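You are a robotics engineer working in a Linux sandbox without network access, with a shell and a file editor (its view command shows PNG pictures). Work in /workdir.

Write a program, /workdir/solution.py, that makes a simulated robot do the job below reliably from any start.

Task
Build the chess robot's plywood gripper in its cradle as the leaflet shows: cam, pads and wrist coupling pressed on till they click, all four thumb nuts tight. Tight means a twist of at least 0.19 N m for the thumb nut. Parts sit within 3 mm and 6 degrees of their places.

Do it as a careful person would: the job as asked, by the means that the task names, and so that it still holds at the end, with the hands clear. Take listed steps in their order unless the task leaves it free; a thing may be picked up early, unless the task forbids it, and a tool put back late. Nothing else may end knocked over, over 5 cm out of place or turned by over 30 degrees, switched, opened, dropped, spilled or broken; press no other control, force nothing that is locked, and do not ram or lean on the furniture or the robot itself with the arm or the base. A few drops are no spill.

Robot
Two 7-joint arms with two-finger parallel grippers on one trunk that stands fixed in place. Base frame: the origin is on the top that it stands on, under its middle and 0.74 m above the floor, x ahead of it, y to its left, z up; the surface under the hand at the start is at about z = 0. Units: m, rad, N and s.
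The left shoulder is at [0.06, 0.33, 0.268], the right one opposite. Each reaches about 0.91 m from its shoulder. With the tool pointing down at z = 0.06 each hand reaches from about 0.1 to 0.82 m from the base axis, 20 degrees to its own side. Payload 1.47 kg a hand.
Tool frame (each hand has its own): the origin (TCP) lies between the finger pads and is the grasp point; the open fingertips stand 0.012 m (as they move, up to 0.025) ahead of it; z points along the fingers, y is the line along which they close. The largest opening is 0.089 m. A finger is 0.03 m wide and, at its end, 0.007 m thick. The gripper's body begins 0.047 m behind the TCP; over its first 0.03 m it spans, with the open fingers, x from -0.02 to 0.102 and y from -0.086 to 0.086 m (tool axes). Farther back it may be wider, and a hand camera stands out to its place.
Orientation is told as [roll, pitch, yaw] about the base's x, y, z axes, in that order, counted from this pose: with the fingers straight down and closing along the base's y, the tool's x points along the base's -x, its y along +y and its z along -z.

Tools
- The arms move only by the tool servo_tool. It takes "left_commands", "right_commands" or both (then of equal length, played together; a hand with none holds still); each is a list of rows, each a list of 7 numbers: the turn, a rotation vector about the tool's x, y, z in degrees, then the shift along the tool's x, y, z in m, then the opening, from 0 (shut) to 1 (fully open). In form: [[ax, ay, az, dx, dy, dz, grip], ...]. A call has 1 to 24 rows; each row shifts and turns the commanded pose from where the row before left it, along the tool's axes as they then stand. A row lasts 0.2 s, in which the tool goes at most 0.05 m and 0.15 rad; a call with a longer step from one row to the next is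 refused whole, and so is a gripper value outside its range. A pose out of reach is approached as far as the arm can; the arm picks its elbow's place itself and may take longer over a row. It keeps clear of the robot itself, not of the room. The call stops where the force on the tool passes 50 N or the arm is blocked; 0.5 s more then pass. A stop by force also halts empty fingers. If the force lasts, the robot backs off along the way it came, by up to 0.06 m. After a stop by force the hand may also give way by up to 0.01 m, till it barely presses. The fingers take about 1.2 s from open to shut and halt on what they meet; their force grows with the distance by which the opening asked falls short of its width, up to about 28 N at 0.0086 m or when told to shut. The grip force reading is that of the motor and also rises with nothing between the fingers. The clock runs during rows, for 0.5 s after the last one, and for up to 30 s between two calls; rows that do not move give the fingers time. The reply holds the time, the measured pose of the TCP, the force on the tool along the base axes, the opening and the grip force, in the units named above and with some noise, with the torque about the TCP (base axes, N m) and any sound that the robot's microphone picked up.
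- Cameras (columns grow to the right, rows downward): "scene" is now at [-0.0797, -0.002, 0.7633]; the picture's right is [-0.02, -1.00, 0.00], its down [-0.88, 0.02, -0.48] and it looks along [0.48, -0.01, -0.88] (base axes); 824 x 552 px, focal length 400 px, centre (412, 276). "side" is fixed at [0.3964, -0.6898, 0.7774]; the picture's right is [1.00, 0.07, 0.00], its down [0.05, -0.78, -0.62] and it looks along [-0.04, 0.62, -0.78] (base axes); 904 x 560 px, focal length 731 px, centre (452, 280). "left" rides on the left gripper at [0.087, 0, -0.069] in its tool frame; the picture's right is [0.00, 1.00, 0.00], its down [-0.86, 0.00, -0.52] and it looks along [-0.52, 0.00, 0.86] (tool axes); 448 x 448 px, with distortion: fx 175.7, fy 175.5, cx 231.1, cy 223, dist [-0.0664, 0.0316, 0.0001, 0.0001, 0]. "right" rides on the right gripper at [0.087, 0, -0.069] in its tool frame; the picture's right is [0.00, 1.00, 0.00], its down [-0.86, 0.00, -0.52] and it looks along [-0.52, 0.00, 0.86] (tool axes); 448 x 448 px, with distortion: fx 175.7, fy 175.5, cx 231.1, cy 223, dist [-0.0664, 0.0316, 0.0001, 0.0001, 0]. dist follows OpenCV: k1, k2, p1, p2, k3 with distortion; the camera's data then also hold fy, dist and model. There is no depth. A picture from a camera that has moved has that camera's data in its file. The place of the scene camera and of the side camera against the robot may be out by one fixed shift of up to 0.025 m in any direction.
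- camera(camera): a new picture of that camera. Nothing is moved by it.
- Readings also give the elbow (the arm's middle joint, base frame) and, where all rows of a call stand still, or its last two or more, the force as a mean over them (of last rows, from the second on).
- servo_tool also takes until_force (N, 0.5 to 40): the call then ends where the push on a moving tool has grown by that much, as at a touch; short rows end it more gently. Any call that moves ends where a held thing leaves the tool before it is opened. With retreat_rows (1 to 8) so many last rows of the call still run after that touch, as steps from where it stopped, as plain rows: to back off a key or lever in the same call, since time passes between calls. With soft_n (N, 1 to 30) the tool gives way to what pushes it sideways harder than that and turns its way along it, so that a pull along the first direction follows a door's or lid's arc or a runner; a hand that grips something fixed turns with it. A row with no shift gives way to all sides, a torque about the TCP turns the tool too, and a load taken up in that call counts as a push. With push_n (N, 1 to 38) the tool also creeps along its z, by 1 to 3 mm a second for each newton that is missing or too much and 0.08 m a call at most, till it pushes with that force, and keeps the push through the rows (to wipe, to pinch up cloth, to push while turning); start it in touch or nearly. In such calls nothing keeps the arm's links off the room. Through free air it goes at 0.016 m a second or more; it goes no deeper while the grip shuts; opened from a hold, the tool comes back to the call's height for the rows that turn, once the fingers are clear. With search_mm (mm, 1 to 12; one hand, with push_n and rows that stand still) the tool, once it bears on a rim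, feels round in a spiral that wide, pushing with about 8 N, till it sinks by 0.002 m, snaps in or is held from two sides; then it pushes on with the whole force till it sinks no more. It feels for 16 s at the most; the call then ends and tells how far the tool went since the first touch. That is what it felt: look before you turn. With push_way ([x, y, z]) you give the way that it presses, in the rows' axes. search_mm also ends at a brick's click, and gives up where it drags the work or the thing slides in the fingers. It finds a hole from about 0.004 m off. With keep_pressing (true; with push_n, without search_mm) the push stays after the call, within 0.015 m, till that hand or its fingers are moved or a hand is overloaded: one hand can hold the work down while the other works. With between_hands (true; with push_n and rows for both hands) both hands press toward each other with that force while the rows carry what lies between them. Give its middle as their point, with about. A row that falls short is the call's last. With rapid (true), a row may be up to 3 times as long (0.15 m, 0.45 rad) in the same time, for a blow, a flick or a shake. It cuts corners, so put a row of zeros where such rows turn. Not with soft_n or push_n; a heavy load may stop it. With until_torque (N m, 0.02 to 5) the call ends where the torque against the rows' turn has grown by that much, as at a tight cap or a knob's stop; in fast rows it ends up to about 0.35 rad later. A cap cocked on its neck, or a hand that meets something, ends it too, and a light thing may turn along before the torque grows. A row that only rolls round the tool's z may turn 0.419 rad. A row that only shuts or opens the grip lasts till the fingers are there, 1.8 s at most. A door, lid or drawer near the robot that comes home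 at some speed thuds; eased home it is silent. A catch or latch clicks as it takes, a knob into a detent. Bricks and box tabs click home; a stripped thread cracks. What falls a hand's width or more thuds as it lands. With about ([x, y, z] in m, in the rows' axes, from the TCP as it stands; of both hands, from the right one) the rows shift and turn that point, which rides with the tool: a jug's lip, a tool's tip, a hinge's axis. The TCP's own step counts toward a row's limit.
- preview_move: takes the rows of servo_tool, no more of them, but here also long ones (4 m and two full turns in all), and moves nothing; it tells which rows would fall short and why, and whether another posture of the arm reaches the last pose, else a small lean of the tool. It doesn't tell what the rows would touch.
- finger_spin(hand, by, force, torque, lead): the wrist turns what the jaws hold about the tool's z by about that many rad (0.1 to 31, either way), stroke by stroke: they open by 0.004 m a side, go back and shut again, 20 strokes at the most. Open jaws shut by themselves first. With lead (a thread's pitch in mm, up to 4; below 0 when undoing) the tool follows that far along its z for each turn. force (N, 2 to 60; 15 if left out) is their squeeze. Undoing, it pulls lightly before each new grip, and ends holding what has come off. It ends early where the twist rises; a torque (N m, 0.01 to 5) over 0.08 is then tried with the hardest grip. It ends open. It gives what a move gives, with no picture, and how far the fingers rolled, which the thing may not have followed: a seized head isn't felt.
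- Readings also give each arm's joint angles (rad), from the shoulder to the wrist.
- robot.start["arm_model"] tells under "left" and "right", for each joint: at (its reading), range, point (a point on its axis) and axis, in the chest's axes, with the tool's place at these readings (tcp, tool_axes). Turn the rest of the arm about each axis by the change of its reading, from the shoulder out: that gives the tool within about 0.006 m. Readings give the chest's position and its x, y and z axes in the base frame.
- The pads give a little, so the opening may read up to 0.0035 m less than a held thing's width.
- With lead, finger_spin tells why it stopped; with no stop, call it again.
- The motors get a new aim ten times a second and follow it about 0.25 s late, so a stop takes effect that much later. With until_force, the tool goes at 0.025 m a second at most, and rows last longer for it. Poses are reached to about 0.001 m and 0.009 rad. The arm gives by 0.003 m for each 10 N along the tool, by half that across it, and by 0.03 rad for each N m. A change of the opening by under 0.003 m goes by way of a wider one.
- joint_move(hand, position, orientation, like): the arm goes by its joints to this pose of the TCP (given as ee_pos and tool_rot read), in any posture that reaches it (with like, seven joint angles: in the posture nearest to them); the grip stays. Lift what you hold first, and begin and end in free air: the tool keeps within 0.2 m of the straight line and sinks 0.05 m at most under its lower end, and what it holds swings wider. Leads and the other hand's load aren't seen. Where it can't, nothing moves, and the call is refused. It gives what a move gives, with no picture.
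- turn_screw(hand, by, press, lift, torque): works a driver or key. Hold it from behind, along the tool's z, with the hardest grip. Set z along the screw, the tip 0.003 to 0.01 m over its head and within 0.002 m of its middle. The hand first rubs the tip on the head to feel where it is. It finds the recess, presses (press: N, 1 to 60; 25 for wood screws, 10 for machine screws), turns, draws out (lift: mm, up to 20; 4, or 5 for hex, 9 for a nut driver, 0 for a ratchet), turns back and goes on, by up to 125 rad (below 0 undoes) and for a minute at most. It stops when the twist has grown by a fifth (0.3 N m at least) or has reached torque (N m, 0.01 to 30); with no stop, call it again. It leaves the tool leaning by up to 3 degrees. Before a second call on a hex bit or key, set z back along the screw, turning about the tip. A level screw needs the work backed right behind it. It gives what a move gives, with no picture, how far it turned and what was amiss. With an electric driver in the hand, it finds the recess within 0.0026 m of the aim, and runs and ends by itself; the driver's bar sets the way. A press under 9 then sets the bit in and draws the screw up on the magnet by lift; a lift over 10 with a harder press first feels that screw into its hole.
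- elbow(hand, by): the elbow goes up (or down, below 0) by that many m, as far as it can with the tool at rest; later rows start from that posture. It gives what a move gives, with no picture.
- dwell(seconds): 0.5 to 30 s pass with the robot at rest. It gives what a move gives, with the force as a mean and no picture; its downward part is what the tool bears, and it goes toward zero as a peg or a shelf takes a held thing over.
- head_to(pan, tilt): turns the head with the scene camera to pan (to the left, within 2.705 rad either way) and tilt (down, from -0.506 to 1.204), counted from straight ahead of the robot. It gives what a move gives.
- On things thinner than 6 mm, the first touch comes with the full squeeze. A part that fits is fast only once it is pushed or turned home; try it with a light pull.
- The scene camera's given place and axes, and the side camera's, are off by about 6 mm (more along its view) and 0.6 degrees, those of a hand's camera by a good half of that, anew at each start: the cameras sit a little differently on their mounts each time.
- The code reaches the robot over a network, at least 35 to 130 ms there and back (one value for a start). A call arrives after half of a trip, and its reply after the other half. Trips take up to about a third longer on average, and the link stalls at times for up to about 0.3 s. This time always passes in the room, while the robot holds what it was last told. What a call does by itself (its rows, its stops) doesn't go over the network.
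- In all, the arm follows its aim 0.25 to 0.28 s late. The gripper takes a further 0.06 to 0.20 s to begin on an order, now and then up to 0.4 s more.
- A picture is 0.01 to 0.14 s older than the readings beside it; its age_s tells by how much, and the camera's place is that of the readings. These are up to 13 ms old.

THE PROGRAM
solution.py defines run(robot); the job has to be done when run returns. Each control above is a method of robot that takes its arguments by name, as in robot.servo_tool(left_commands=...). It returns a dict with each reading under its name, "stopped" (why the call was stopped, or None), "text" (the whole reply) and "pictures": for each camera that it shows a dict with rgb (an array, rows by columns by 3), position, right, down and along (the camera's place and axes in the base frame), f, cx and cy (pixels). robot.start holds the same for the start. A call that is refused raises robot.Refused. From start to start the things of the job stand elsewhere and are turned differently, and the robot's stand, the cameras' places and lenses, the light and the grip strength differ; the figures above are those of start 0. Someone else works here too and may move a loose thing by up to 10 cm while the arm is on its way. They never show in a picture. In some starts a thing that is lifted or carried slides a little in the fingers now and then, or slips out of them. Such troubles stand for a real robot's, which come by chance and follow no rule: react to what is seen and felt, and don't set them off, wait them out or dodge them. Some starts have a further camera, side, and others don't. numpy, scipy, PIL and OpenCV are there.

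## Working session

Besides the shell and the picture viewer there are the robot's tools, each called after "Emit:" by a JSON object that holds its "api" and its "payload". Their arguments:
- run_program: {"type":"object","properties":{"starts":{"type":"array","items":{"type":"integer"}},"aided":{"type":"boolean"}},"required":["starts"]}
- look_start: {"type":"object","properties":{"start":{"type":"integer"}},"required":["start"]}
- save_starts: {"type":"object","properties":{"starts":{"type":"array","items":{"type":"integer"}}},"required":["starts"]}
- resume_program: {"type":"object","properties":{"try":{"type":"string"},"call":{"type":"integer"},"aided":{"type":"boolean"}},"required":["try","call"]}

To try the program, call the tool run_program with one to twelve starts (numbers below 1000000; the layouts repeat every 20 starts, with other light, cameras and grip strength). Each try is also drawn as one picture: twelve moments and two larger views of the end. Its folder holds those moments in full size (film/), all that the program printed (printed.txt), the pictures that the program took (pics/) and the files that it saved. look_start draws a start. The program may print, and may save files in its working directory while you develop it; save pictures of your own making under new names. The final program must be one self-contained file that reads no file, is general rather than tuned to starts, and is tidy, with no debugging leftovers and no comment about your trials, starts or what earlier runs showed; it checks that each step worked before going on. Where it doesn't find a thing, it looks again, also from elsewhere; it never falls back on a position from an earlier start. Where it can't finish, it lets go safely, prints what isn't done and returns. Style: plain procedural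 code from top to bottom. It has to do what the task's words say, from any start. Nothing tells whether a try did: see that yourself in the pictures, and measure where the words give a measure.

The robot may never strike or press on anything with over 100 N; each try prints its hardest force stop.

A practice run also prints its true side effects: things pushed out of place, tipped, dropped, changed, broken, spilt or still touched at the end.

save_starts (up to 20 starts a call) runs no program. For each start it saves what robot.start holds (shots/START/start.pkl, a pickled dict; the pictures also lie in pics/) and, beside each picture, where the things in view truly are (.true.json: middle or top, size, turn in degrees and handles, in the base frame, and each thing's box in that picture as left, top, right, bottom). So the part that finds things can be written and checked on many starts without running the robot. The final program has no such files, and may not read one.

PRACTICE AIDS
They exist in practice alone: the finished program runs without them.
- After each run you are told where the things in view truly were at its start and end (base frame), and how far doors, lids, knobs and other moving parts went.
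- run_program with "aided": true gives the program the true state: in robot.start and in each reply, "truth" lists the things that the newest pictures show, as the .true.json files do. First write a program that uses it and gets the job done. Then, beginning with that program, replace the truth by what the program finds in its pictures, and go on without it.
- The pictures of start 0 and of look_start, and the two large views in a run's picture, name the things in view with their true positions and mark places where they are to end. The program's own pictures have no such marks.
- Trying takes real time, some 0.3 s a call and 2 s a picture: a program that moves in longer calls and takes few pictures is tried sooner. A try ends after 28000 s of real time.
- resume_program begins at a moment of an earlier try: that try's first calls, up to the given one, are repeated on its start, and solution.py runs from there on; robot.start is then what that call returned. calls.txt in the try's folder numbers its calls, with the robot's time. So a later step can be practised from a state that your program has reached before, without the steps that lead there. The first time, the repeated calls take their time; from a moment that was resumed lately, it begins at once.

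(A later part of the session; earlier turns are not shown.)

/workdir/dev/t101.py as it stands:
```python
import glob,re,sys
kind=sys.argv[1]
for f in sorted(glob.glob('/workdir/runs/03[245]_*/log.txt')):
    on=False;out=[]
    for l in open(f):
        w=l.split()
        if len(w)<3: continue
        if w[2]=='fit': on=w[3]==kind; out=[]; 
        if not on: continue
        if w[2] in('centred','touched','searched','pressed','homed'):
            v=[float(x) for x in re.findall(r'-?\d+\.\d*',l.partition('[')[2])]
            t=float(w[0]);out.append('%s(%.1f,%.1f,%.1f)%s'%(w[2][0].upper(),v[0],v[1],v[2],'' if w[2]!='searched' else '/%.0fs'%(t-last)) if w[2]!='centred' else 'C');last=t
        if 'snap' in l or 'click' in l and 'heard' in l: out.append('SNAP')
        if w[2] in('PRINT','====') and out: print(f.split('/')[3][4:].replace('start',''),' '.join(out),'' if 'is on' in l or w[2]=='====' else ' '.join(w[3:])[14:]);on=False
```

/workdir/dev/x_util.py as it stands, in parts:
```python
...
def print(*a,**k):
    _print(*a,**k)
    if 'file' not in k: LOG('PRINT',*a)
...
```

```bash
cd /workdir/dev; for k in servo cam bush collar spacer cover nut coupling; do echo "== $k: $(python t101.py $k | wc -l) fits, $(python t101.py $k | grep -c 'S(') searched"; python t101.py $k | grep -v '^53 ' | grep -E '/(1[0-9]|2[0-9])s|C .*C ' | cut -c1-190; done; grep -h " checked " ../runs/03[245]_*/log.txt | sed 's/left finger\|right finger/finger/' | awk '$6>100{a[$4]=a[$4]" "$5} END{for(k in a) print k, a[k]}' | while read k r; do echo "$k n=$(echo $r | wc -w): $(echo $r | tr ' ' '\n' | sort -n | head -22 | tr '\n' ' ')"; done
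```

```text
== servo: 35 fits, 11 searched
63 C T(0.2,0.3,5.3) S(0.2,0.2,0.6)/10s 
67 C T(0.3,0.3,4.0) S(-0.1,-1.3,2.7)/17s C T(0.3,-0.4,3.7) S(-0.4,-1.2,2.3)/17s H(-0.2,-1.0,2.3) 
94 C T(0.1,0.1,5.0) S(-0.3,-0.6,0.3)/17s 
== cam: 40 fits, 11 searched
50 C T(-0.8,1.0,7.0) SNAP S(1.1,-0.9,-0.6)/17s P(0.0,0.1,-0.5) 
119 C T(-0.0,-0.7,7.5) S(-2.2,2.0,0.1)/18s P(-2.0,1.7,0.0) P(-1.2,1.3,-0.7) P(-0.1,1.2,-2.9) as the cam does not click this way up.
119 C T(0.8,-0.9,13.2) S(-0.7,0.9,10.4)/17s C T(0.7,-0.8,11.7) S(0.9,0.7,6.4)/17s as the cam has turned in the fingers.
119 C T(0.8,-0.9,5.7) S(1.1,-5.0,4.6)/17s P(1.2,-5.0,4.5) P(1.5,-5.6,4.4) P(2.0,-6.1,4.3) C T(0.3,-0.1,4.8) S(4.1,-0.1,4.4)/17s P(4.6,-0.6,4.3) P(4.7,-1.0,4.5) P(5.5,-1.5,4.2) C T(0.6,-0.6,4
119 C T(0.0,-0.0,4.8) S(1.1,-2.8,4.1)/17s P(1.2,-2.7,4.0) P(2.0,-2.8,3.7) P(2.1,-2.6,3.6) C T(0.4,0.5,3.9) S(1.9,-2.7,3.2)/17s P(2.3,-2.5,3.1) P(2.6,-2.5,3.1) P(4.3,-1.9,3.1) as the cam has 
== bush: 66 fits, 18 searched
50 C T(0.4,0.4,45.9) S(1.7,-0.0,-2.7)/16s 
51 C T(-0.0,0.8,45.7) S(-0.7,-0.9,-0.2)/11s 
57 C T(0.3,-0.1,46.5) S(3.1,0.9,-1.3)/12s 
63 C T(0.1,0.0,46.3) S(-1.3,-1.2,-0.1)/10s 
64 C T(0.1,0.0,45.5) S(-0.7,-0.2,-0.2)/10s 
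108 C T(0.4,0.3,46.0) S(0.2,1.2,-0.5)/12s 
61 C T(0.2,-0.3,46.4) S(-1.3,-0.3,-0.8)/11s 
62 C T(0.2,0.3,46.6) S(-1.0,0.4,0.0)/11s 
75 C T(0.4,-0.4,46.2) S(-1.1,-1.7,-0.4)/11s 
83 C T(0.3,-0.5,50.0) S(-0.6,-0.6,2.5)/8s H(-0.5,-0.8,2.5) C T(-0.2,0.0,34.9) S(-0.7,0.2,2.3)/5s H(-0.3,-0.2,2.3) 
83 C T(-0.2,0.4,48.0) S(-1.3,0.3,2.2)/12s H(-1.0,0.4,2.2) 
94 C T(0.2,0.3,46.1) S(0.9,1.1,-0.3)/10s 
== collar: 68 fits, 34 searched
51 C T(0.0,0.1,7.2) S(1.6,0.2,0.2)/10s 
59 C T(0.3,-0.3,8.3) S(2.3,-1.1,0.2)/10s 
63 C T(0.2,-0.1,7.7) S(-0.0,-1.3,0.3)/10s 
107 C T(0.0,0.0,9.6) S(4.1,-1.3,9.2)/17s C T(0.6,-0.7,8.9) S(0.7,-3.6,8.8)/17s C T(0.2,-0.3,8.9) S(4.9,2.8,8.2)/17s as the collar does not go on.
107 C T(-0.2,0.4,9.6) S(2.9,2.7,8.5)/17s C T(0.8,-0.4,9.2) S(4.2,-1.9,9.0)/17s C T(0.3,0.1,8.4) S(-1.8,4.7,8.1)/17s as the collar does not go on.
107 C T(0.1,-0.1,9.0) S(3.8,0.6,8.7)/17s C T(-0.1,0.4,9.5) S(0.4,4.5,8.6)/17s C T(1.0,-0.3,8.6) S(-2.9,3.3,7.9)/17s as the collar does not go on.
107 C T(0.1,0.8,9.0) S(-4.1,2.3,8.4)/17s C T(-0.7,-0.2,8.4) S(-6.8,1.3,8.0)/17s C T(0.4,0.5,8.0) S(-3.8,4.8,8.1)/17s as the collar does not go on.
107 C T(-0.6,-0.3,9.5) S(-3.6,3.0,9.1)/17s C T(0.7,-0.2,9.1) S(-2.1,-2.2,8.9)/17s C T(-0.1,0.2,9.0) S(-0.7,-5.4,8.9)/17s as the collar does not go on.
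107 C T(-0.2,0.3,10.2) S(-4.0,-1.3,9.6)/17s C T(-0.2,0.4,9.9) S(-3.7,-1.5,9.3)/17s C T(-0.1,-0.4,9.7) S(-5.5,3.5,8.6)/17s as the collar does not go on.
107 C T(0.7,0.1,9.7) S(4.1,0.6,9.5)/17s C T(0.4,0.0,10.2) S(4.1,1.4,10.0)/17s C T(0.2,0.8,9.8) S(-2.5,-4.1,9.9)/17s as the collar does not go on.
107 C T(-0.4,0.5,9.0) S(-3.9,0.4,8.8)/17s C T(-0.7,-0.1,9.6) S(-4.5,1.0,9.4)/17s C T(-0.1,0.5,9.1) S(-3.6,-4.1,9.0)/17s as the collar does not go on.
71 C T(0.3,-0.2,8.3) S(0.9,-2.1,-0.7)/13s 
== spacer: 111 fits, 45 searched
50 C T(-0.3,-0.6,54.8) S(-0.4,-0.3,0.2)/20s 
50 C T(0.3,-0.4,55.0) S(1.6,-0.7,-0.8)/12s 
51 C T(0.3,0.3,29.2) S(2.7,0.8,-1.8)/14s 
51 C T(0.2,-0.9,55.2) S(0.3,-0.4,-0.2)/11s 
52 C T(-0.1,0.5,69.1) S(-0.3,0.7,-1.1)/14s 
52 C T(0.3,0.2,69.0) S(-0.4,1.5,-0.4)/11s 
57 C T(-0.3,-0.1,70.0) S(0.9,-0.6,-0.9)/12s 
58 C T(-0.3,0.2,69.5) S(1.4,2.0,-0.4)/12s 
58 C T(0.5,-0.1,54.7) S(0.3,0.7,-0.5)/11s 
58 C T(0.7,-0.1,54.2) S(2.1,-0.5,-1.3)/13s 
59 C T(0.2,0.2,54.2) S(0.0,-0.1,-1.0)/12s 
63 C T(0.3,-0.6,69.2) S(1.2,0.4,-1.0)/14s 
64 C T(0.1,-0.4,55.6) S(-0.3,-0.9,0.0)/11s 
100 C T(0.6,0.3,54.4) S(0.4,0.4,-0.6)/11s 
100 C T(-0.1,0.3,68.6) S(-0.2,0.6,-1.1)/12s 
100 C T(0.8,-0.2,6.0) S(2.5,0.9,-1.3)/18s 
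100 C T(-0.3,-0.3,69.3) S(-1.1,0.2,-0.4)/15s 
108 C T(0.2,0.5,71.7) S(3.4,-1.1,63.8)/17s C T(2.4,0.2,24.9) S(5.1,3.7,7.9)/19s H(5.2,3.4,7.9) as the spacer has turned in the fingers.
108 C T(0.1,-0.1,68.3) S(-1.1,-0.1,45.2)/18s C T(-0.1,0.5,65.6) S(1.8,0.7,44.9)/6s C T(-0.2,0.4,66.1) S(2.1,2.2,50.2)/8s as the spacer does not go on.
108 C T(-0.0,0.3,54.5) S(-1.9,-0.2,46.5)/18s C T(-0.1,-0.0,66.2) S(0.2,-0.6,43.3)/18s C T(-0.3,-0.1,65.4) S(4.1,0.0,46.3)/9s as the spacer does not go on.
108 C T(-0.3,0.6,39.5) S(2.7,-6.0,4.2)/16s H(1.9,-6.0,3.8) C T(1.0,-0.4,4.9) S(-1.2,2.6,4.2)/17s H(-0.6,3.3,4.1) C T(-0.9,0.6,38.6) S(4.1,1.3,30.0)/17s as the spacer does not go on.
61 C T(0.8,0.3,5.7) S(2.4,0.8,-1.8)/18s 
66 C T(0.1,0.3,14.7) S(-1.1,-2.0,-3.4)/19s 
73 C T(-0.2,-0.6,68.9) S(0.2,-0.1,-1.1)/13s 
74 C T(0.3,-0.4,54.4) S(-0.4,-0.0,-0.2)/10s 
74 C T(-0.2,0.7,69.7) S(-1.6,0.4,-1.1)/21s 
74 C T(-0.2,0.5,54.1) S(1.0,-0.9,-1.1)/10s 
76 C T(-0.4,-0.6,71.5) S(-2.0,-0.7,1.4)/15s H(-2.6,-0.5,1.4) 
76 C T(0.4,-0.5,54.6) S(0.8,0.5,-0.8)/11s 
67 C T(-0.1,-1.0,70.2) S(0.4,0.5,-1.9)/13s 
67 C T(1.2,-0.0,33.4) S(2.8,-0.2,0.0)/21s 
69 C T(-0.4,-0.2,54.9) S(-1.3,-0.5,-1.7)/14s 
69 C T(0.5,0.5,55.2) S(0.4,0.2,-1.1)/14s 
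77 C T(0.3,-0.4,54.8) S(0.0,0.7,0.0)/10s 
94 C T(-0.2,0.2,69.1) S(0.9,-0.5,-0.5)/11s 
94 C T(0.3,-0.2,69.9) S(2.1,-0.5,-0.4)/13s 
94 C T(-0.6,0.4,54.3) S(0.4,0.0,-1.2)/20s 
== cover: 25 fits, 0 searched
== nut: 98 fits, 26 searched
51 C T(-0.4,0.1,9.0) S(-0.8,0.7,-0.4)/18s 
55 C T(0.3,-0.1,8.4) S(-0.4,0.2,-0.5)/10s 
57 C T(0.3,0.2,8.1) S(0.7,0.2,-0.7)/18s 
64 C T(0.4,-0.3,8.2) S(-0.8,-0.0,-2.6)/18s 
100 C T(0.2,0.7,7.9) S(-1.7,-2.7,-1.2)/11s 
61 C T(0.5,0.1,7.6) S(-1.8,1.0,-2.5)/18s 
61 C T(-0.0,0.4,8.2) S(0.5,0.9,-1.5)/18s 
74 C T(0.0,0.2,8.0) S(1.9,0.5,-1.3)/18s 
60 C T(-0.1,-0.2,8.8) S(0.2,0.2,-1.0)/18s 
60 C T(-0.5,-0.0,8.2) S(1.0,0.7,-2.5)/17s 
70 C T(0.6,0.4,8.2) S(0.6,1.7,-1.0)/10s 
71 C T(0.5,-0.2,7.9) S(0.6,-1.9,-1.6)/11s 
75 C T(-0.2,-0.3,8.6) S(-0.5,-1.5,-0.2)/12s 
== coupling: 23 fits, 23 searched
52 C T(0.4,-0.1,14.1) SNAP S(-0.2,-0.2,0.1)/16s P(0.1,-0.4,-0.9) 
57 C T(0.4,-0.2,10.1) SNAP S(-0.0,0.7,1.1)/13s P(0.2,0.5,-0.2) 
58 C T(-0.2,0.2,13.9) S(0.6,0.8,2.7)/10s P(0.6,0.9,2.6) SNAP P(0.6,1.2,-0.6) 
59 C T(0.3,-0.1,8.6) SNAP S(-0.2,0.4,-0.4)/12s P(-0.0,0.6,-1.0) 
63 C T(0.2,0.1,14.7) SNAP S(-0.3,0.4,0.2)/12s P(-0.1,0.4,-0.8) 
64 C T(-0.1,0.1,8.5) SNAP S(-0.7,0.4,-0.4)/15s P(-0.6,0.5,-0.8) 
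61 C T(0.3,0.1,8.5) SNAP S(0.2,0.3,0.3)/13s P(0.1,0.3,-0.8) 
62 C T(-0.2,0.3,14.5) S(-0.7,0.2,2.4)/11s P(-0.7,0.2,0.9) SNAP P(-0.3,0.3,-0.9) 
66 C T(0.5,-0.1,14.6) S(-0.3,-0.1,0.9)/10s SNAP P(-0.2,0.0,-0.8) 
73 C T(0.5,0.2,9.2) SNAP S(-2.0,0.7,-1.2)/12s P(-2.0,0.9,-1.6) 
76 C T(0.0,-0.1,8.9) SNAP S(0.5,-1.0,0.0)/13s P(0.3,-1.1,-1.0) 
70 C T(-0.0,0.3,8.2) S(-0.4,0.2,2.7)/10s P(-0.3,0.2,2.5) SNAP P(-0.1,0.2,-0.9) 
71 C T(0.3,0.3,8.5) S(-0.3,0.4,1.1)/10s SNAP P(-0.1,0.7,-0.1) 
75 C T(-0.0,0.3,9.2) SNAP S(-1.5,-1.5,0.8)/11s P(-1.3,-1.5,-0.2) 
77 C T(0.4,0.0,8.7) SNAP S(-0.4,-0.1,-1.5)/13s P(-0.3,-0.2,-1.5) 
94 C T(0.4,-0.1,8.5) SNAP S(-0.5,0.4,-1.1)/13s P(-0.5,0.6,-1.4) 
spacer n=25: 0.26 0.32 0.42 0.45 0.62 0.62 0.63 0.63 0.64 0.64 0.68 0.68 0.68 0.69 0.7 0.7 0.7 0.72 0.72 0.72 0.72 0.72 
finger n=112: 0.21 0.21 0.22 0.24 0.24 0.27 0.38 0.38 0.39 0.4 0.41 0.41 0.65 0.66 0.68 0.68 0.68 0.69 0.69 0.69 0.7 0.7 
servo n=42: 0.19 0.2 0.26 0.3 0.3 0.31 0.32 0.33 0.34 0.38 0.46 0.46 0.46 0.48 0.49 0.56 0.6 0.63 0.64 0.64 0.66 0.66 
nut n=92: 0.59 0.6 0.62 0.62 0.62 0.63 0.64 0.64 0.64 0.65 0.65 0.65 0.65 0.66 0.66 0.66 0.67 0.67 0.67 0.67 0.67 0.67 
pad n=70: 0.14 0.15 0.18 0.19 0.23 0.39 0.43 0.45 0.68 0.7 0.71 0.71 0.73 0.73 0.73 0.73 0.74 0.75 0.75 0.75 0.76 0.76 
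plate n=65: 0.2 0.2 0.24 0.37 0.39 0.41 0.52 0.52 0.53 0.55 0.55 0.56 0.56 0.56 0.57 0.57 0.57 0.58 0.58 0.58 0.6 0.6 
bush n=27: 0.33 0.33 0.33 0.34 0.34 0.35 0.35 0.36 0.39 0.58 0.59 0.59 0.59 0.6 0.6 0.6 0.6 0.6 0.61 0.61 0.62 0.62 
coupling n=23: 0.63 0.7 0.7 0.72 0.73 0.74 0.74 0.75 0.75 0.78 0.79 0.8 0.8 0.8 0.81 0.83 0.84 0.84 0.84 0.85 0.87 0.88 
cover n=23: 0.72 0.73 0.74 0.74 0.74 0.76 0.76 0.77 0.78 0.79 0.79 0.79 0.8 0.8 0.8 0.81 0.81 0.82 0.82 0.83 0.84 0.84 
collar n=42: 0.19 0.2 0.2 0.26 0.27 0.28 0.28 0.28 0.33 0.34 0.35 0.37 0.39 0.44 0.46 0.52 0.6 0.64 0.64 0.66 0.66 0.67 
cam n=35: 0.21 0.21 0.22 0.28 0.36 0.37 0.73 0.73 0.73 0.75 0.78 0.79 0.8 0.8 0.8 0.8 0.8 0.81 0.81 0.81 0.82 0.82 
```

```bash
cd /workdir/dev; cat p8_grip.py
```

```text
# ---------------------------------------------------------------- gripping, and standing parts upright

ALONG, ACROSS = np.eye(3)[:2]
ANY_WAY = range(0, 360, 15)
FITTING = {  # the grip with which an upright part is fitted: x and height of the fingertips, width (mm), yaws (degrees)
    "servo": (-8, 11, 20, (0, 180)), "bush": (0, 16, 20, ANY_WAY),
    "cam": (0, 2, 28, (10, 190, -10, 170)),  # a little off its short axis, where it does not rock between the pads
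    "left finger": (0, 2, 34, (0, 180, 18, 162, -18, -162)), "right finger": (0, 2, 34, (0, 180, 18, 162, -18, -162)),
    "collar": (0, 2, 20, ANY_WAY), "pad": (0, 3, 18, ANY_WAY), "spacer": (0, 39.5, 14, ANY_WAY),
    "cover": (0, 9, 14, ANY_WAY), "nut": (0, 3, 26, ANY_WAY), "coupling": (0, 3, 36, ANY_WAY),
}
ALIKE_AFTER = {"servo": 360, "left finger": 360, "right finger": 360, "cam": 180, "cover": 90}  # degrees
FINGER_HOLDS = [((0, 0, z), ACROSS, 34) for z in (6, 9)] + [((x, 0, 8), axis, width) for x in (-33, 33)
                                                            for axis, width in ((ACROSS, 14), (UP, 12))]
HOLDS = {  # where else the pads can close: point (mm), axis (None for any that crosses the bore), width (mm)
    "servo": [((0, 0, 13), ACROSS, 20), ((0, 0, 13), ALONG, 40), ((8, 0, 12), UP, 24)],
    "cam": [((0, 0, 7), ACROSS, 28), ((0, 0, 7), ALONG, 44),
            *(((x, y, 6), UP, 12) for x, y in polygon(1, 8) * [17, 9])],
    "bush": [((0, 0, z), None, 20) for z in (10, 19)],
    "left finger": FINGER_HOLDS, "right finger": FINGER_HOLDS,
    "collar": [((0, 0, z), None, 20) for z in (3, 6)] + [((x, y, 4.5), UP, 9) for x, y in polygon(9.3, 8)],
    "pad": [((0, 0, z), None, 18) for z in (4, 10)] + [((x, y, 7), UP, 14) for x, y in polygon(7, 8)],
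    "spacer": [((0, 0, z), None, 14) for z in (11, 24, 38)],
    "cover": [((0, 0, 17), None, 14)],
    "nut": [((0, 0, z), None, 26) for z in (4.7, 8, 11)] + [((x, y, 6.5), UP, 13) for x, y in polygon(4, 4)],
    "coupling": [((0, 0, z), None, 36) for z in (6, 12)],
}
SETTLES = {  # the tilt (degrees) and the drop (mm) from which a part still comes to stand
    "spacer": (0, 0), "bush": (10, 2), "pad": (15, 3), "servo": (20, 3),
}
SPARES = ((16 * MM, 3.5 * MM), (10 * MM, 2.5 * MM), (7 * MM, 1.2 * MM))  # spare opening, and room round the hand
WORK_ZONE = make_shape([box(-130, 75, -75, 75, 0, 80)], step=0.01)
LEANS = (-32, -24, -16, 0, 16, 32, 40, 48)
APPROACH = 0.047
NUDGES = ((40 * MM, MM), (18 * MM, 5 * MM))  # a push's length, and how far the part may have to dodge on its way


def clearance(tool, opening, without):
    """The hand's least gap to anything but one thing; the fingertips may come 2 mm nearer from above."""
    shape, pose = hand_at(opening), raised(tool, 2 * MM)
    return min(gap_between(shape, pose, *obstacle) for obstacle in obstacles(without))


def hidden_share(thing, pose, tool):
    """How much of a part at this pose other things hide from the hand's camera."""
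    points, eye = apply(pose, SHAPES[thing["kind"]]["point"][::5]), apply(tool, CAMERA)
    return np.mean(np.any([hidden(solids, apply(inverse(other), points), apply(inverse(other), eye))
                           for solids, other in blockers_near(pose[:3, 3], thing)], axis=0))


def over(tool):
    """The pose from which the open fingers slide down on both sides of a part."""
    return shifted(tool, APPROACH * unit(UP - tool[:3, 1] * tool[2, 1]))


def reaches(hand, tool, opening):
    return can_go(hand, over(tool), opening, 2 * MM, [tool])


def first_way(tools):
    """The first hand that gets down to one of these poses, and that pose."""
    for hand, tool in itertools.product(hands_in_turn(), tools):
        if posture(hand, [station_over(tool), over(tool), tool]) is not None:
            return hand, tool
    raise Trouble("neither arm reaches")


def plan_fitting(thing, seat):
    """Hand, grip, spare opening and turned seat with which an upright part goes straight to its place, or None."""
    x, tip, width, yaws = FITTING[thing["kind"]]
    grips = {yaw: frame([x * MM, 0, tip * MM + tip_reach(width * MM)], tool_axes(np.radians(yaw))) for yaw in yaws}

    def best_yaws(pose, opening, margin):
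        rooms = {yaw: clearance(pose @ grips[yaw], opening, thing) for yaw in yaws}
        return sorted((yaw for yaw in yaws if rooms[yaw] > margin), key=lambda yaw: -min(rooms[yaw] / MM, 4)
                      + 4 * hidden_share(thing, pose, pose @ grips[yaw]) + 0.1 * (pose @ grips[yaw])[0, 0])

    @functools.cache
    def in_reach(hand, yaw, seated):
        return reaches(hand, (seat if seated else thing["pose"]) @ grips[yaw], (width + 10) * MM)

    ends = best_yaws(seat, (width + 6) * MM, MM)
    for spare, margin in SPARES:
        starts = best_yaws(thing["pose"], width * MM + spare, margin)
        for hand, end, start in itertools.product(hands_in_turn(), ends, starts):
            alike = (end - start) % ALIKE_AFTER.get(thing["kind"], 1) == 0
            if alike and in_reach(hand, start, False) and in_reach(hand, end, True):
                return hand, grips[start], spare, seat @ frame(axes=spin(np.radians(end - start)))
    return None


def toward(source, target, angle):
    """A unit vector turned toward another, by the angle at most."""
    vector = turn_of(aligning(source, target))
    return turn(unit(vector) * min(angle, np.linalg.norm(vector))) @ source


def closing_ways(pose, axis, width):
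    """Pairs of an axis across the part and a direction near it along which the fingers may close."""
    skews = (0, 0.3, 0.55) if width < 15 * MM else (0, 0.3)
    if axis is None:
        level = unit(np.cross(pose[:3, 2], UP + 1e-3 * pose[:3, 0]))
        ways = [(way, way) for way in (turn(pose[:3, 2] * np.radians(angle)) @ level for angle in range(0, 360, 15))]
    else:
        ways = [(way, toward(way, unit(way * [1, 1, 0]), angle))
                for way in (pose[:3, :3] @ axis, -pose[:3, :3] @ axis) for angle in skews]
    return [(way, closing) for way, closing in ways if abs(closing[2]) < 0.6]


def releases(kind, in_tool, opening, upward):
    """Ways to let a held part go so that it stands, or else gets halfway or stays as it lay: cost, upward, drop."""
    bore, options = in_tool[:3, 2], []
    tilt, drop = SETTLES.get(kind, (30, 5))
    ends = [(bore, 0)]
    if kind in REVERSIBLE and kind not in CLICKING:
        ends.append((-bore, 60 if ROOM["moves"] < 4 else 15))
    goals = [(end, left, detour) for end, detour in ends for left in np.radians([0, tilt / 2, tilt])]
    if bore @ upward < -0.5:
        goals += [(side * unit(np.cross(bore, ACROSS)), 0, 20) for side in (1, -1)]
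    for goal, left, detour in [*goals, (upward, 0, 40)]:
        up = toward(goal, -UP, left)
        fall = np.min(apply(in_tool, SHAPES[kind]["corners"]) @ up) - np.min(hand_at(opening)["corners"] @ up)
        fall = max(0, fall / MM + 1.5)
        if up[2] < -0.25 and fall <= drop:
            topple = np.linalg.norm(up - goal) * (2 + SHAPES[kind]["radius"] / (5 * MM))
            options.append((detour + topple + fall / 2 + (up[0] / 0.8) ** 4 + (up[1] / 0.4) ** 2, up, fall * MM))
    return options


def odd_grips(thing):
    """All grips with a way to let go, the soundest first: cost, tool, width, the part in the tool, upward, drop."""
    grips, pose = [], thing["pose"]
    depths = np.array([12, 9, 7, 5, 4, 3])
    for point, axis, width in HOLDS[thing["kind"]]:
        point, width = apply(pose, np.multiply(point, MM)), width * MM
        for (way, closing), lean in itertools.product(closing_ways(pose, axis, width), LEANS):
            down = unit(closing * closing[2] - UP)
            axes = np.stack([np.cross(closing, down), closing, down], 1) @ turn([0, np.radians(lean), 0])
            squared = frame(point, aligning(way, closing)) @ frame(-point) @ pose
            for x in (0, 2.5, -2.5, 6, -6, 9, -9, 11.5, -11.5):
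                positions = point - (np.outer(depths * MM, -UP) + [x * MM, 0, tip_reach(width)]) @ axes.T
                corners = placed(hand_at(width + 10 * MM)["corners"], axes, positions)
                for number in np.flatnonzero((corners[..., 2] - floor_height(corners)).min(1) > 0.8 * MM)[:1]:
                    tool = frame(positions[number], axes)
                    cost = (lean / 25) ** 2 + (x / 9) ** 2 + 12 / depths[number]
                    cost += 3 * abs(closing[2]) + 20 * (1 - way @ closing)
                    options = releases(thing["kind"], inverse(tool) @ squared, width + 12 * MM, axes[2])
                    if options:
                        extra, up, drop = min(options, key=lambda option: option[0])
                        grips.append((cost + extra, tool, width, inverse(tool) @ squared, up, drop))
    return sorted(grips, key=lambda grip: grip[0])


def room_map(thing):
    """For the mat's points in steps of 4 mm, the distance to the next other thing, peg or rim."""
    points = grid((-0.2, -0.38, 0.004), (0.1, 0.38, 0.004), 4 * MM)[:, :, 0]
    rim = np.minimum(0.15 - np.abs(points[..., 0] + 0.05), 0.38 - np.abs(points[..., 1]))
    others = [(WORK_ZONE, ROOM["base"]), *obstacles(thing, False)]
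    return np.min([rim, *(depth_outside(shape["solids"], apply(inverse(pose) @ ROOM["base"], points))
                          for shape, pose in others)], axis=0)


def free_place(hand, thing, in_tool, width, up, drop, room):
    """A tool pose that puts a held part on a bare patch of the mat, or None."""
    shape, base, options = SHAPES[thing["kind"]], ROOM["base"], []
    spots = grid((-0.17, -0.34, 0), (0.07, 0.34, 0), 0.02).reshape(-1, 3)
    for yaw in np.radians(range(0, 360, 30)):
        turned = frame(axes=spin(yaw) @ aligning(up, UP))
        points = apply(turned @ in_tool, shape["corners"])
        shift = UP * drop - [*(points.min(0) + points.max(0))[:2] / 2, points[:, 2].min()]
        cells = np.rint(((points[::3] + shift + spots[:, None])[..., :2] + [0.2, 0.38]) / (4 * MM)).astype(int)
        gaps = room.take(np.ravel_multi_index(cells.T, room.shape, mode="clip")).min(0)
        costs = 0.12 * np.linalg.norm(spots - [-0.05, SIDE[hand] * 0.2, 0], axis=1) - np.minimum(gaps, 0.04)
        options += [(costs[number], base @ shifted(turned, spots[number] + shift))
                    for number in np.argsort(costs)[:12:2] if gaps[number] > 8 * MM]
    for _, tool in sorted(options, key=lambda option: option[0]):
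        if clearance(raised(tool, 4 * MM), width + 12 * MM, thing) > 5 * MM and reaches(hand, tool, width + 12 * MM):
            return tool
    return None


def plan_resettling(thing):
    """Hand, grip, width and spare opening to take a part as it lies, and how and where to set it down, or None."""
    room, hopeless = room_map(thing), set()
    options = [(grip[0] + 4 * number, *SPARES[number], *grip[1:]) for grip in odd_grips(thing) for number in range(3)]
    for _, spare, margin, tool, width, in_tool, up, drop in sorted(options, key=lambda option: option[0]):
        shape = hand_at(width + spare)
        if (clearance(tool, width + spare, thing) > min(margin, 2.5 * MM) and is_clear(shape, over(tool), 2 * MM)
                and gap_between(shape, tool, SHAPES[thing["kind"]], thing["pose"]) > 1.5 * MM):
            for hand in hands_in_turn():
                likeness = (hand, *np.rint(tool[:3, 1:3] / 0.25).flat, *np.rint(up / 0.25))
                if likeness not in hopeless and reaches(hand, tool, width + spare):
                    place = free_place(hand, thing, in_tool, width, up, drop, room)
                    if place is not None:
                        return hand, inverse(thing["pose"]) @ tool, width, spare, in_tool, place, drop
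                hopeless.add(likeness)
    return None


def nudges(thing):
    """Strokes of the shut fingers that push a part toward open space, the best first: first pose and shift."""
    shape, middle, options = SHAPES[thing["kind"]], middle_of(thing), []
    points = apply(thing["pose"], shape["point"]) - middle * [1, 1, 0]
    heights = np.linspace(points[:, 2].min() + 4 * MM, points[:, 2].max() - 3 * MM, 4)
    for (length, squeeze), way in itertools.product(NUDGES, np.c_[polygon(1, 24), np.zeros(24)]):
        path = [shifted(thing["pose"], way * length * share + UP * 2 * MM) for share in (0.2, 0.5, 1)]
        if all(is_clear(shape, pose, -squeeze, thing) for pose in path):
            side = np.cross(UP, way)
            room = min(0.04, *(gap_between(shape, path[-1], *obstacle) for obstacle in obstacles(thing, False)))
            rear = np.min(points[np.abs(points @ side) < 0.02] @ way)
            for quarter, aside, height in itertools.product(range(4), (0, 5 * MM, -5 * MM), heights):
                spot = middle + way * (rear - (18, 10)[quarter % 2] * MM) + side * aside
                tool = frame([*spot[:2], height + tip_reach(0)], tool_axes(heading(way) + quarter * np.pi / 2))
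                options.append((2 * length + room - 0.3 * (height + abs(aside)), tool, way * length))
    return [option[1:] for option in sorted(options, key=lambda option: -option[0])]


def shows_colour(view, thing):
    """Whether one picture shows the part's colour where its top should be."""
    sort_colours([view])
    points = top_points(thing["kind"], thing["pose"])
    pixels = np.rint(project(view, points[in_sight(view, points, blockers_near(middle_of(thing), thing))])).astype(int)
    numbers = [COLOURS.index(colour) for colour in TINTS[thing["kind"]]]
    return len(pixels) < 4 or np.isin(view["colours"][pixels[:, 1], pixels[:, 0]], numbers).mean() > 0.3


def reach_down(hand, tool):
    """Slides the open fingers down to a pose; where they meet something, that place is kept off from then on."""
    nearly = shifted(tool, 0.3 * (tool_pose(hand) - tool)[:3, 3])
    unhindered = all(move(hand, goal, 4 * MM, within=2.5 * MM if goal is tool else 1, until_force=4)
                     for goal in (nearly, tool))
    if gap(tool_pose(hand), tool) > 3.5 * MM:
        if unhindered:
            raise out_of_reach(hand, tool)
        LOG("met", pp(inverse(tool) @ tool_pose(hand)), reading(hand, "contact_force"), extra())
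        half, tip = reading(hand, "opening") / MM / 2 + 4, tip_reach(reading(hand, "opening")) / MM
        under_tips = [(make_shape([box(x - 3, x + 3, y - 2.5, y + 2.5, tip, tip + 2)]), tool_pose(hand))
                      for x in (0, 12, -12) for y in (half, -half)]
        ROOM["felt"] += [spot for spot in under_tips if not is_clear(*spot, 2.5 * MM)] or under_tips[:2]
        raise Trouble("the fingers met something on their way down")


def pick(hand, thing, grip, width, spare):
    """Closes the fingers on a part, after a look that it still lies there."""
    seen = thing["pose"]
    go_to(hand, over(seen @ grip), [seen @ grip], width + spare)
    view = take_view(hand)
    thing["moved"] = True
    edges = refit(thing, [view], FLAT) if is_upright(thing) or "finger" in thing["kind"] else 1.0
    if edges < 0.25 or gap_xy(seen, thing["pose"]) > 3 * MM or not shows_colour(view, thing):
        raise Trouble(f"the {thing['kind']} is not where it was seen")
    reach_down(hand, thing["pose"] @ grip)
    opening = set_opening(hand, 0)
    LOG("closed", opening, width, pp(inverse(thing["pose"] @ grip) @ tool_pose(hand)))
    if abs(opening - width) > 6 * MM:
        set_opening(hand, width + spare)
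        if opening < 3 * MM:
            ROOM["bare"].append((thing["kind"], middle_of(thing)))
        raise Trouble(f"the fingers missed the {thing['kind']}")
    in_tool = inverse(grip)
    in_tool[[0, 2], 3] = (inverse(tool_pose(hand)) @ thing["pose"])[[0, 2], 3]
    ARM["held"] = {"hand": hand, "thing": thing, "width": opening, "in tool": in_tool, "lost": False,
                   "camera": inverse(view["tool"]) @ camera_pose(view)}


def lift(height=APPROACH):
    came_up = move_up(ARM["held"]["hand"], height)
    check_hold()
    if not came_up:
        raise Trouble(f"the {ARM['held']['thing']['kind']} does not come up")


def let_go(spare):
    ARM["held"]["thing"]["pose"] = held_pose()
    held, ARM["held"] = ARM["held"], None
    set_opening(held["hand"], held["width"] + spare)


def draw_back(hand):
    move(hand, over(tool_pose(hand)), rest=1)


def set_down(place, drop):
    """Lowers the held part on to the mat till it touches, and lets go."""
    hand = ARM["held"]["hand"]
    go_to(hand, raised(place, 0.03), [place])
    move(hand, raised(place, 0 if drop else -6 * MM), 3 * MM, until_force=3)
    LOG("set down", pp(inverse(place) @ tool_pose(hand)), extra())
    let_go(12 * MM)
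    draw_back(hand)


def resettle(thing):
    """Takes a part that leans, lies or is hard to get at and stands it on a bare patch; False where no grip serves."""
    plan = plan_resettling(thing)
    if plan is None:
        return False
    hand, grip, width, spare, in_tool, place, drop = plan
    LOG("resettle", thing["kind"], hand, "part", pp(thing["pose"]), "z", thing["pose"][:3, 2], "to", (place @ in_tool)[:3, 2], "tool", pp(thing["pose"] @ grip), "in tool", pp(in_tool), "place", pp(place), "drop", drop, spare)
    pick(hand, thing, grip, width, spare)
    ARM["held"]["in tool"] = in_tool
    ROOM["moves"] += 1
    lift()
    set_down(place, drop)
    return True


def nudge(thing):
    """Pushes a part that no grip can get at a little way; False where there is no room for that either."""
    for tool, stroke in nudges(thing):
        if all(is_clear(hand_at(0), shifted(tool, stroke * share), 1.2 * MM, thing) for share in (0, 0.5, 1)):
            for hand in hands_in_turn():
                if can_go(hand, over(tool), 0, 2 * MM, [tool, shifted(tool, stroke)]):
                    LOG("nudge", thing["kind"], hand, pp(thing["pose"]), pp(tool), stroke)
                    thing["moved"] = True
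                    go_to(hand, over(tool), [tool], 0)
                    reach_down(hand, tool)
                    move(hand, shifted(tool, stroke), 3 * MM, until_force=4)
                    draw_back(hand)
                    return True
    return False


def free_hands():
    """Sets down what a hand still holds, and lifts the hands off the work."""
    held = ARM["held"]
    if is_holding():
        lift(0.08)
        up = tool_pose(held["hand"])[2, :3]
        place = free_place(held["hand"], held["thing"], held["in tool"], held["width"], up, 0, room_map(held["thing"]))
        if place is None:
            raise Trouble(f"there is no room to set the {held['thing']['kind']} down")
        set_down(place, 0)
    elif held:
        held["thing"]["pose"], ARM["held"] = held_pose(), None
    for hand in ARM["at work"]:
        if tool_pose(hand)[2, 3] < 0.11:
            draw_back(hand)
```

```bash
cd /workdir/dev; cat > t102.py <<'E'
import glob
for f in sorted(glob.glob('/workdir/runs/03[45]_*/log.txt')):
    cur=[];t=None
    for l in list(open(f))+['0 0 end']:
        w=l.replace('left finger','Lf').replace('right finger','Rf').split()
        if len(w)>5 and w[2]=='checked': cur.append((w[3],float(w[4]),int(w[5])));t=w[0]
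        elif cur:
            low=[c for c in cur if c[1]<0.5 and c[2]>100]
            if low or any(c[0]=='collar' for c in cur) and not any(c[0]=='cover' for c in cur): print(f.split('/')[3],t,'n',len(cur),'low',low,'collars',[c[1:] for c in cur if c[0]=='collar'])
            cur=[]
E
python t102.py | cut -c1-220; sed -n '/^def views_round/,/^def /p' p6_travel.py; sed -n '/^def views_from/,/^def /p' p6_travel.py
```

```text
034_start107 1022.8 n 1 low [('bush', 0.33, 238)] collars []
034_start107 1194.5 n 1 low [('bush', 0.34, 237)] collars []
034_start107 1363.0 n 1 low [('bush', 0.35, 235)] collars []
034_start107 1535.2 n 1 low [('bush', 0.33, 230)] collars []
034_start107 1708.1 n 1 low [('bush', 0.36, 234)] collars []
034_start107 1873.0 n 1 low [('bush', 0.34, 234)] collars []
034_start107 2035.7 n 1 low [('bush', 0.35, 234)] collars []
034_start108 1090.2 n 1 low [] collars [(0.77, 345)]
034_start108 1090.2 n 1 low [('collar', 0.28, 343)] collars [(0.28, 343)]
034_start108 1775.1 n 1 low [] collars [(0.77, 345)]
034_start108 1775.1 n 1 low [('collar', 0.28, 342)] collars [(0.28, 342)]
034_start108 2054.2 n 1 low [] collars [(0.6, 346)]
034_start108 2054.2 n 1 low [('collar', 0.2, 343)] collars [(0.2, 343)]
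034_start108 2444.8 n 1 low [('plate', 0.2, 1832)] collars []
034_start108 2444.8 n 1 low [('servo', 0.19, 204)] collars []
034_start108 2444.8 n 1 low [('cam', 0.21, 472)] collars []
034_start108 2444.8 n 1 low [('Lf', 0.21, 1022)] collars []
034_start108 2444.8 n 1 low [('Rf', 0.24, 964)] collars []
034_start108 2444.8 n 1 low [('collar', 0.27, 346)] collars [(0.27, 346)]
034_start108 2444.8 n 1 low [('collar', 0.2, 343)] collars [(0.2, 343)]
034_start108 2444.8 n 1 low [('pad', 0.18, 370)] collars []
034_start108 2444.8 n 1 low [('pad', 0.15, 372)] collars []
034_start108 2840.0 n 1 low [('plate', 0.2, 1828)] collars []
034_start108 2840.0 n 1 low [('servo', 0.2, 210)] collars []
034_start108 2840.0 n 1 low [('cam', 0.21, 464)] collars []
034_start108 2840.0 n 1 low [('Lf', 0.21, 1000)] collars []
034_start108 2840.0 n 1 low [('Rf', 0.22, 923)] collars []
034_start108 2840.0 n 1 low [('collar', 0.26, 345)] collars [(0.26, 345)]
034_start108 2840.0 n 1 low [('collar', 0.19, 343)] collars [(0.19, 343)]
034_start108 2840.0 n 1 low [('pad', 0.19, 359)] collars []
034_start108 2840.0 n 1 low [('pad', 0.14, 354)] collars []
034_start108 3141.9 n 1 low [('plate', 0.24, 1843)] collars []
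034_start108 3141.9 n 1 low [('servo', 0.26, 213)] collars []
034_start108 3141.9 n 1 low [('cam', 0.22, 463)] collars []
034_start108 3141.9 n 1 low [('Lf', 0.24, 1068)] collars []
034_start108 3141.9 n 1 low [('Rf', 0.27, 1088)] collars []
034_start108 3141.9 n 1 low [('collar', 0.33, 345)] collars [(0.33, 345)]
034_start108 3141.9 n 1 low [('collar', 0.28, 343)] collars [(0.28, 343)]
034_start108 3141.9 n 1 low [('pad', 0.23, 346)] collars []
034_start61 2022.3 n 1 low [] collars [(0.0, 0)]
034_start61 2022.3 n 1 low [] collars [(0.0, 0)]
034_start62 2494.0 n 1 low [] collars [(0.0, 0)]
034_start62 2494.0 n 1 low [] collars [(0.0, 0)]
034_start65 2419.9 n 1 low [] collars [(0.0, 0)]
034_start65 2419.9 n 1 low [] collars [(0.0, 0)]
034_start66 1894.0 n 1 low [] collars [(0.0, 0)]
034_start66 1894.0 n 1 low [] collars [(0.0, 0)]
034_start73 1979.9 n 1 low [] collars [(0.0, 0)]
034_start73 1979.9 n 1 low [] collars [(0.0, 0)]
034_start76 1849.7 n 1 low [] collars [(0.0, 0)]
034_start76 1849.7 n 1 low [] collars [(0.0, 0)]
035_start104 888.3 n 1 low [] collars [(0.73, 344)]
035_start104 1061.3 n 1 low [] collars [(0.64, 345)]
035_start104 1242.8 n 1 low [] collars [(0.71, 345)]
035_start104 1407.8 n 1 low [] collars [(0.64, 346)]
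035_start104 1598.3 n 1 low [] collars [(0.7, 345)]
035_start104 1770.0 n 1 low [] collars [(0.66, 345)]
035_start104 1952.6 n 1 low [] collars [(0.76, 345)]
035_start104 2128.6 n 1 low [] collars [(0.67, 346)]
035_start104 2315.9 n 1 low [] collars [(0.74, 345)]
035_start119 408.6 n 1 low [('servo', 0.3, 956)] collars []
035_start119 879.4 n 1 low [('servo', 0.32, 948)] collars []
035_start119 1053.9 n 1 low [('servo', 0.3, 951)] collars []
035_start119 1339.0 n 1 low [('servo', 0.38, 944)] collars []
035_start119 1446.0 n 1 low [('servo', 0.33, 945)] collars []
035_start119 1611.8 n 1 low [('servo', 0.34, 946)] collars []
035_start119 1992.1 n 1 low [('servo', 0.31, 955)] collars []
035_start60 1720.4 n 1 low [] collars [(0.0, 0)]
035_start60 1720.4 n 1 low [] collars [(0.0, 0)]
035_start67 1127.6 n 1 low [] collars [(0.66, 346)]
035_start67 1127.6 n 1 low [] collars [(0.69, 342)]
035_start67 1256.3 n 1 low [] collars [(0.72, 344)]
035_start67 1256.3 n 1 low [] collars [(0.74, 340)]
035_start67 2476.8 n 1 low [] collars [(0.7, 344)]
035_start67 2476.8 n 1 low [] collars [(0.72, 338)]
035_start67 2680.5 n 1 low [] collars [(0.68, 347)]
035_start67 2680.5 n 1 low [] collars [(0.71, 342)]
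035_start67 2891.2 n 1 low [] collars [(0.72, 344)]
035_start67 2891.2 n 1 low [] collars [(0.71, 338)]
035_start67 3095.1 n 1 low [] collars [(0.69, 346)]
035_start67 3095.1 n 1 low [] collars [(0.74, 342)]
035_start67 3512.3 n 1 low [] collars [(0.67, 347)]
035_start67 3512.3 n 1 low [] collars [(0.7, 341)]
035_start69 2054.4 n 1 low [] collars [(0.0, 0)]
035_start69 2054.4 n 1 low [] collars [(0.0, 0)]
035_start70 2114.9 n 1 low [] collars [(0.0, 0)]
035_start70 2114.9 n 1 low [] collars [(0.0, 0)]
035_start71 1716.7 n 1 low [] collars [(0.0, 0)]
035_start71 1716.7 n 1 low [] collars [(0.0, 0)]
035_start75 1724.5 n 1 low [] collars [(0.0, 0)]
035_start75 1724.5 n 1 low [] collars [(0.0, 0)]
035_start77 1708.6 n 1 low [] collars [(0.0, 0)]
035_start77 1708.6 n 1 low [] collars [(0.0, 0)]
035_start83 2773.2 n 1 low [] collars [(0.0, 0)]
035_start83 2773.2 n 1 low [] collars [(0.0, 0)]
035_start94 2112.7 n 1 low [] collars [(0.0, 0)]
035_start94 2112.7 n 1 low [] collars [(0.0, 0)]
def views_from(hand, tools):
    """Pictures from these poses, each drawn toward the middle as far as need be."""
    views = []
    for tool in tools:
        inward = np.array([0.38, 0, 0.25]) - tool[:3, 3]
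        for nearer in (shifted(tool, inward * share) for share in (0, 0.06, 0.12, 0.2, 0.3)):
            if can_go(hand, nearer, WIDEST):
                try:
                    go_to(hand, nearer, opening=WIDEST)
                except Trouble as trouble:
                    print(f"Looking from elsewhere, as {trouble}.")
                    continue
                views.append(take_view(hand))
                break
    return views


def place_room(base):
```

```bash
cd /workdir/dev; sed -n '/^def find_parts/,$p' p7_find.py
```

```text
def find_parts(views, centre=None):
    """Brings the known things up to date with the views, about one point or all over the table."""
    low, high = ROOM["base"][:2, 3] + [[-0.31, -0.424], [0.23, 0.48]]
    if centre is not None:
        low, high = np.maximum(low, centre[:2] - 0.13), np.minimum(high, centre[:2] + 0.13)
    sort_colours(views)
    map_relief()
    THINGS[:] = [thing for thing in THINGS if is_borne_out(thing, views)]
    explain(views, CRADLE, ROOM["base"], ["wood", *PALE])
    explain(views, TRAY_RIM, ROOM["base"], PALE)
    explain(views, LETTERING, ROOM["base"], PALE)
    explain(views, TRAYS, ROOM["base"], ["orange", "red", "brass", "blue", "wood"])
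    for name in ("leaflet", "trunk"):
        explain(views, *ROOM["fixed"][name], COLOURS[1:])
    for thing in THINGS:
        explain_thing(views, thing)
    name_seeds(views, find_seeds(views, low, high, 0.072), is_wanted, 0.3, centre)
    THINGS.sort(key=lambda thing: -thing["sure"])
    for number in reversed(range(len(THINGS))):
        if missing(THINGS[number]["kind"]) < 0:
            DEBUG(None, [THINGS[number]], 0)
            del THINGS[number]
    if centre is not None and gap_xy(frame(centre), ROOM["base"]) < 0.13 and any(missing(kind) > 0 for kind in SHAPES):
        search_assembly(views, centre)


def views_round(target, distance):
    """Pictures of a point from all sides, by the hand that gets more of them and from farther off if need be."""
    for distance in (distance, distance + 0.05, distance + 0.1):
        tools = [viewpoint(target, distance, np.radians(yaw), np.radians(lean), row)
                 for yaw, lean, row in ((0, -12, 200), (75, -12, 200), (145, 0, 130), (215, -12, 200), (290, -12, 200))]
        counts = {hand: sum(can_go(hand, tool, WIDEST) for tool in tools) for hand in hands_in_turn()}
        if max(counts.values()) >= 2:
            break
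    return views_from(max(counts, key=counts.get), tools)


def look_round(thing):
    """Finds a loose thing anew in close views from all sides of where it was last known to be."""
    map_relief()
    middle = middle_of(thing)
    target = np.clip(middle, [0.1, -0.6, 0.02], [0.7, 0.6, max(0.03, floor_height(middle) + 0.01)])
    lost_before = missing(thing["kind"])
    THINGS[:] = [other for other in THINGS if other is not thing]
    views = views_round(target, 0.19)
    LOG("look round", thing["kind"], target, [view.get("n") for view in views])
    find_parts(views, target)
    alike = [other for other in THINGS if other["kind"] == thing["kind"] and "step" not in other]
    same = min(alike, key=lambda other: gap_xy(frame(middle_of(other)), frame(middle)), default=None)
    if same and gap_xy(frame(middle_of(same)), frame(middle)) < 0.04:
        toppled = (middle_of(same) - thing["pose"][:3, 3]) * [1, 1, 0] / 0.05
        head_toward(same, thing["pose"][:3, 2] + toppled + (0 if thing["kind"] in CLICKING else 2 * UP))
    elif not thing["close"]:
        ROOM["bare"].append((thing["kind"], middle))
    if missing(thing["kind"]) > lost_before:
        search_table(0.0)


def search_table(shift):
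    find_parts([view for hand in hands_in_turn() for view in survey_views(hand, shift)])


def refit(thing, views, spread, offsets=(np.eye(4),)):
    """Fits a known thing again from its pose and from these offsets to it; tells how well the best fit agrees."""
    shape, blockers = SHAPES[thing["kind"]], blockers_near(middle_of(thing), thing)
    poses = [fit(shape, thing["pose"] @ offset, views, spread, blockers=blockers) for offset in offsets]
    scores = [agreement(shape, pose, views, blockers) for pose in poses]
    LOG("refit", thing["kind"], pp(inverse(thing["pose"]) @ poses[np.argmax(scores)]), round(agreement(shape, thing["pose"], views, blockers), 2), round(max(scores), 2), [view.get("n") for view in views[:1]])
    thing["pose"] = poses[np.argmax(scores)]
    return max(scores)
```

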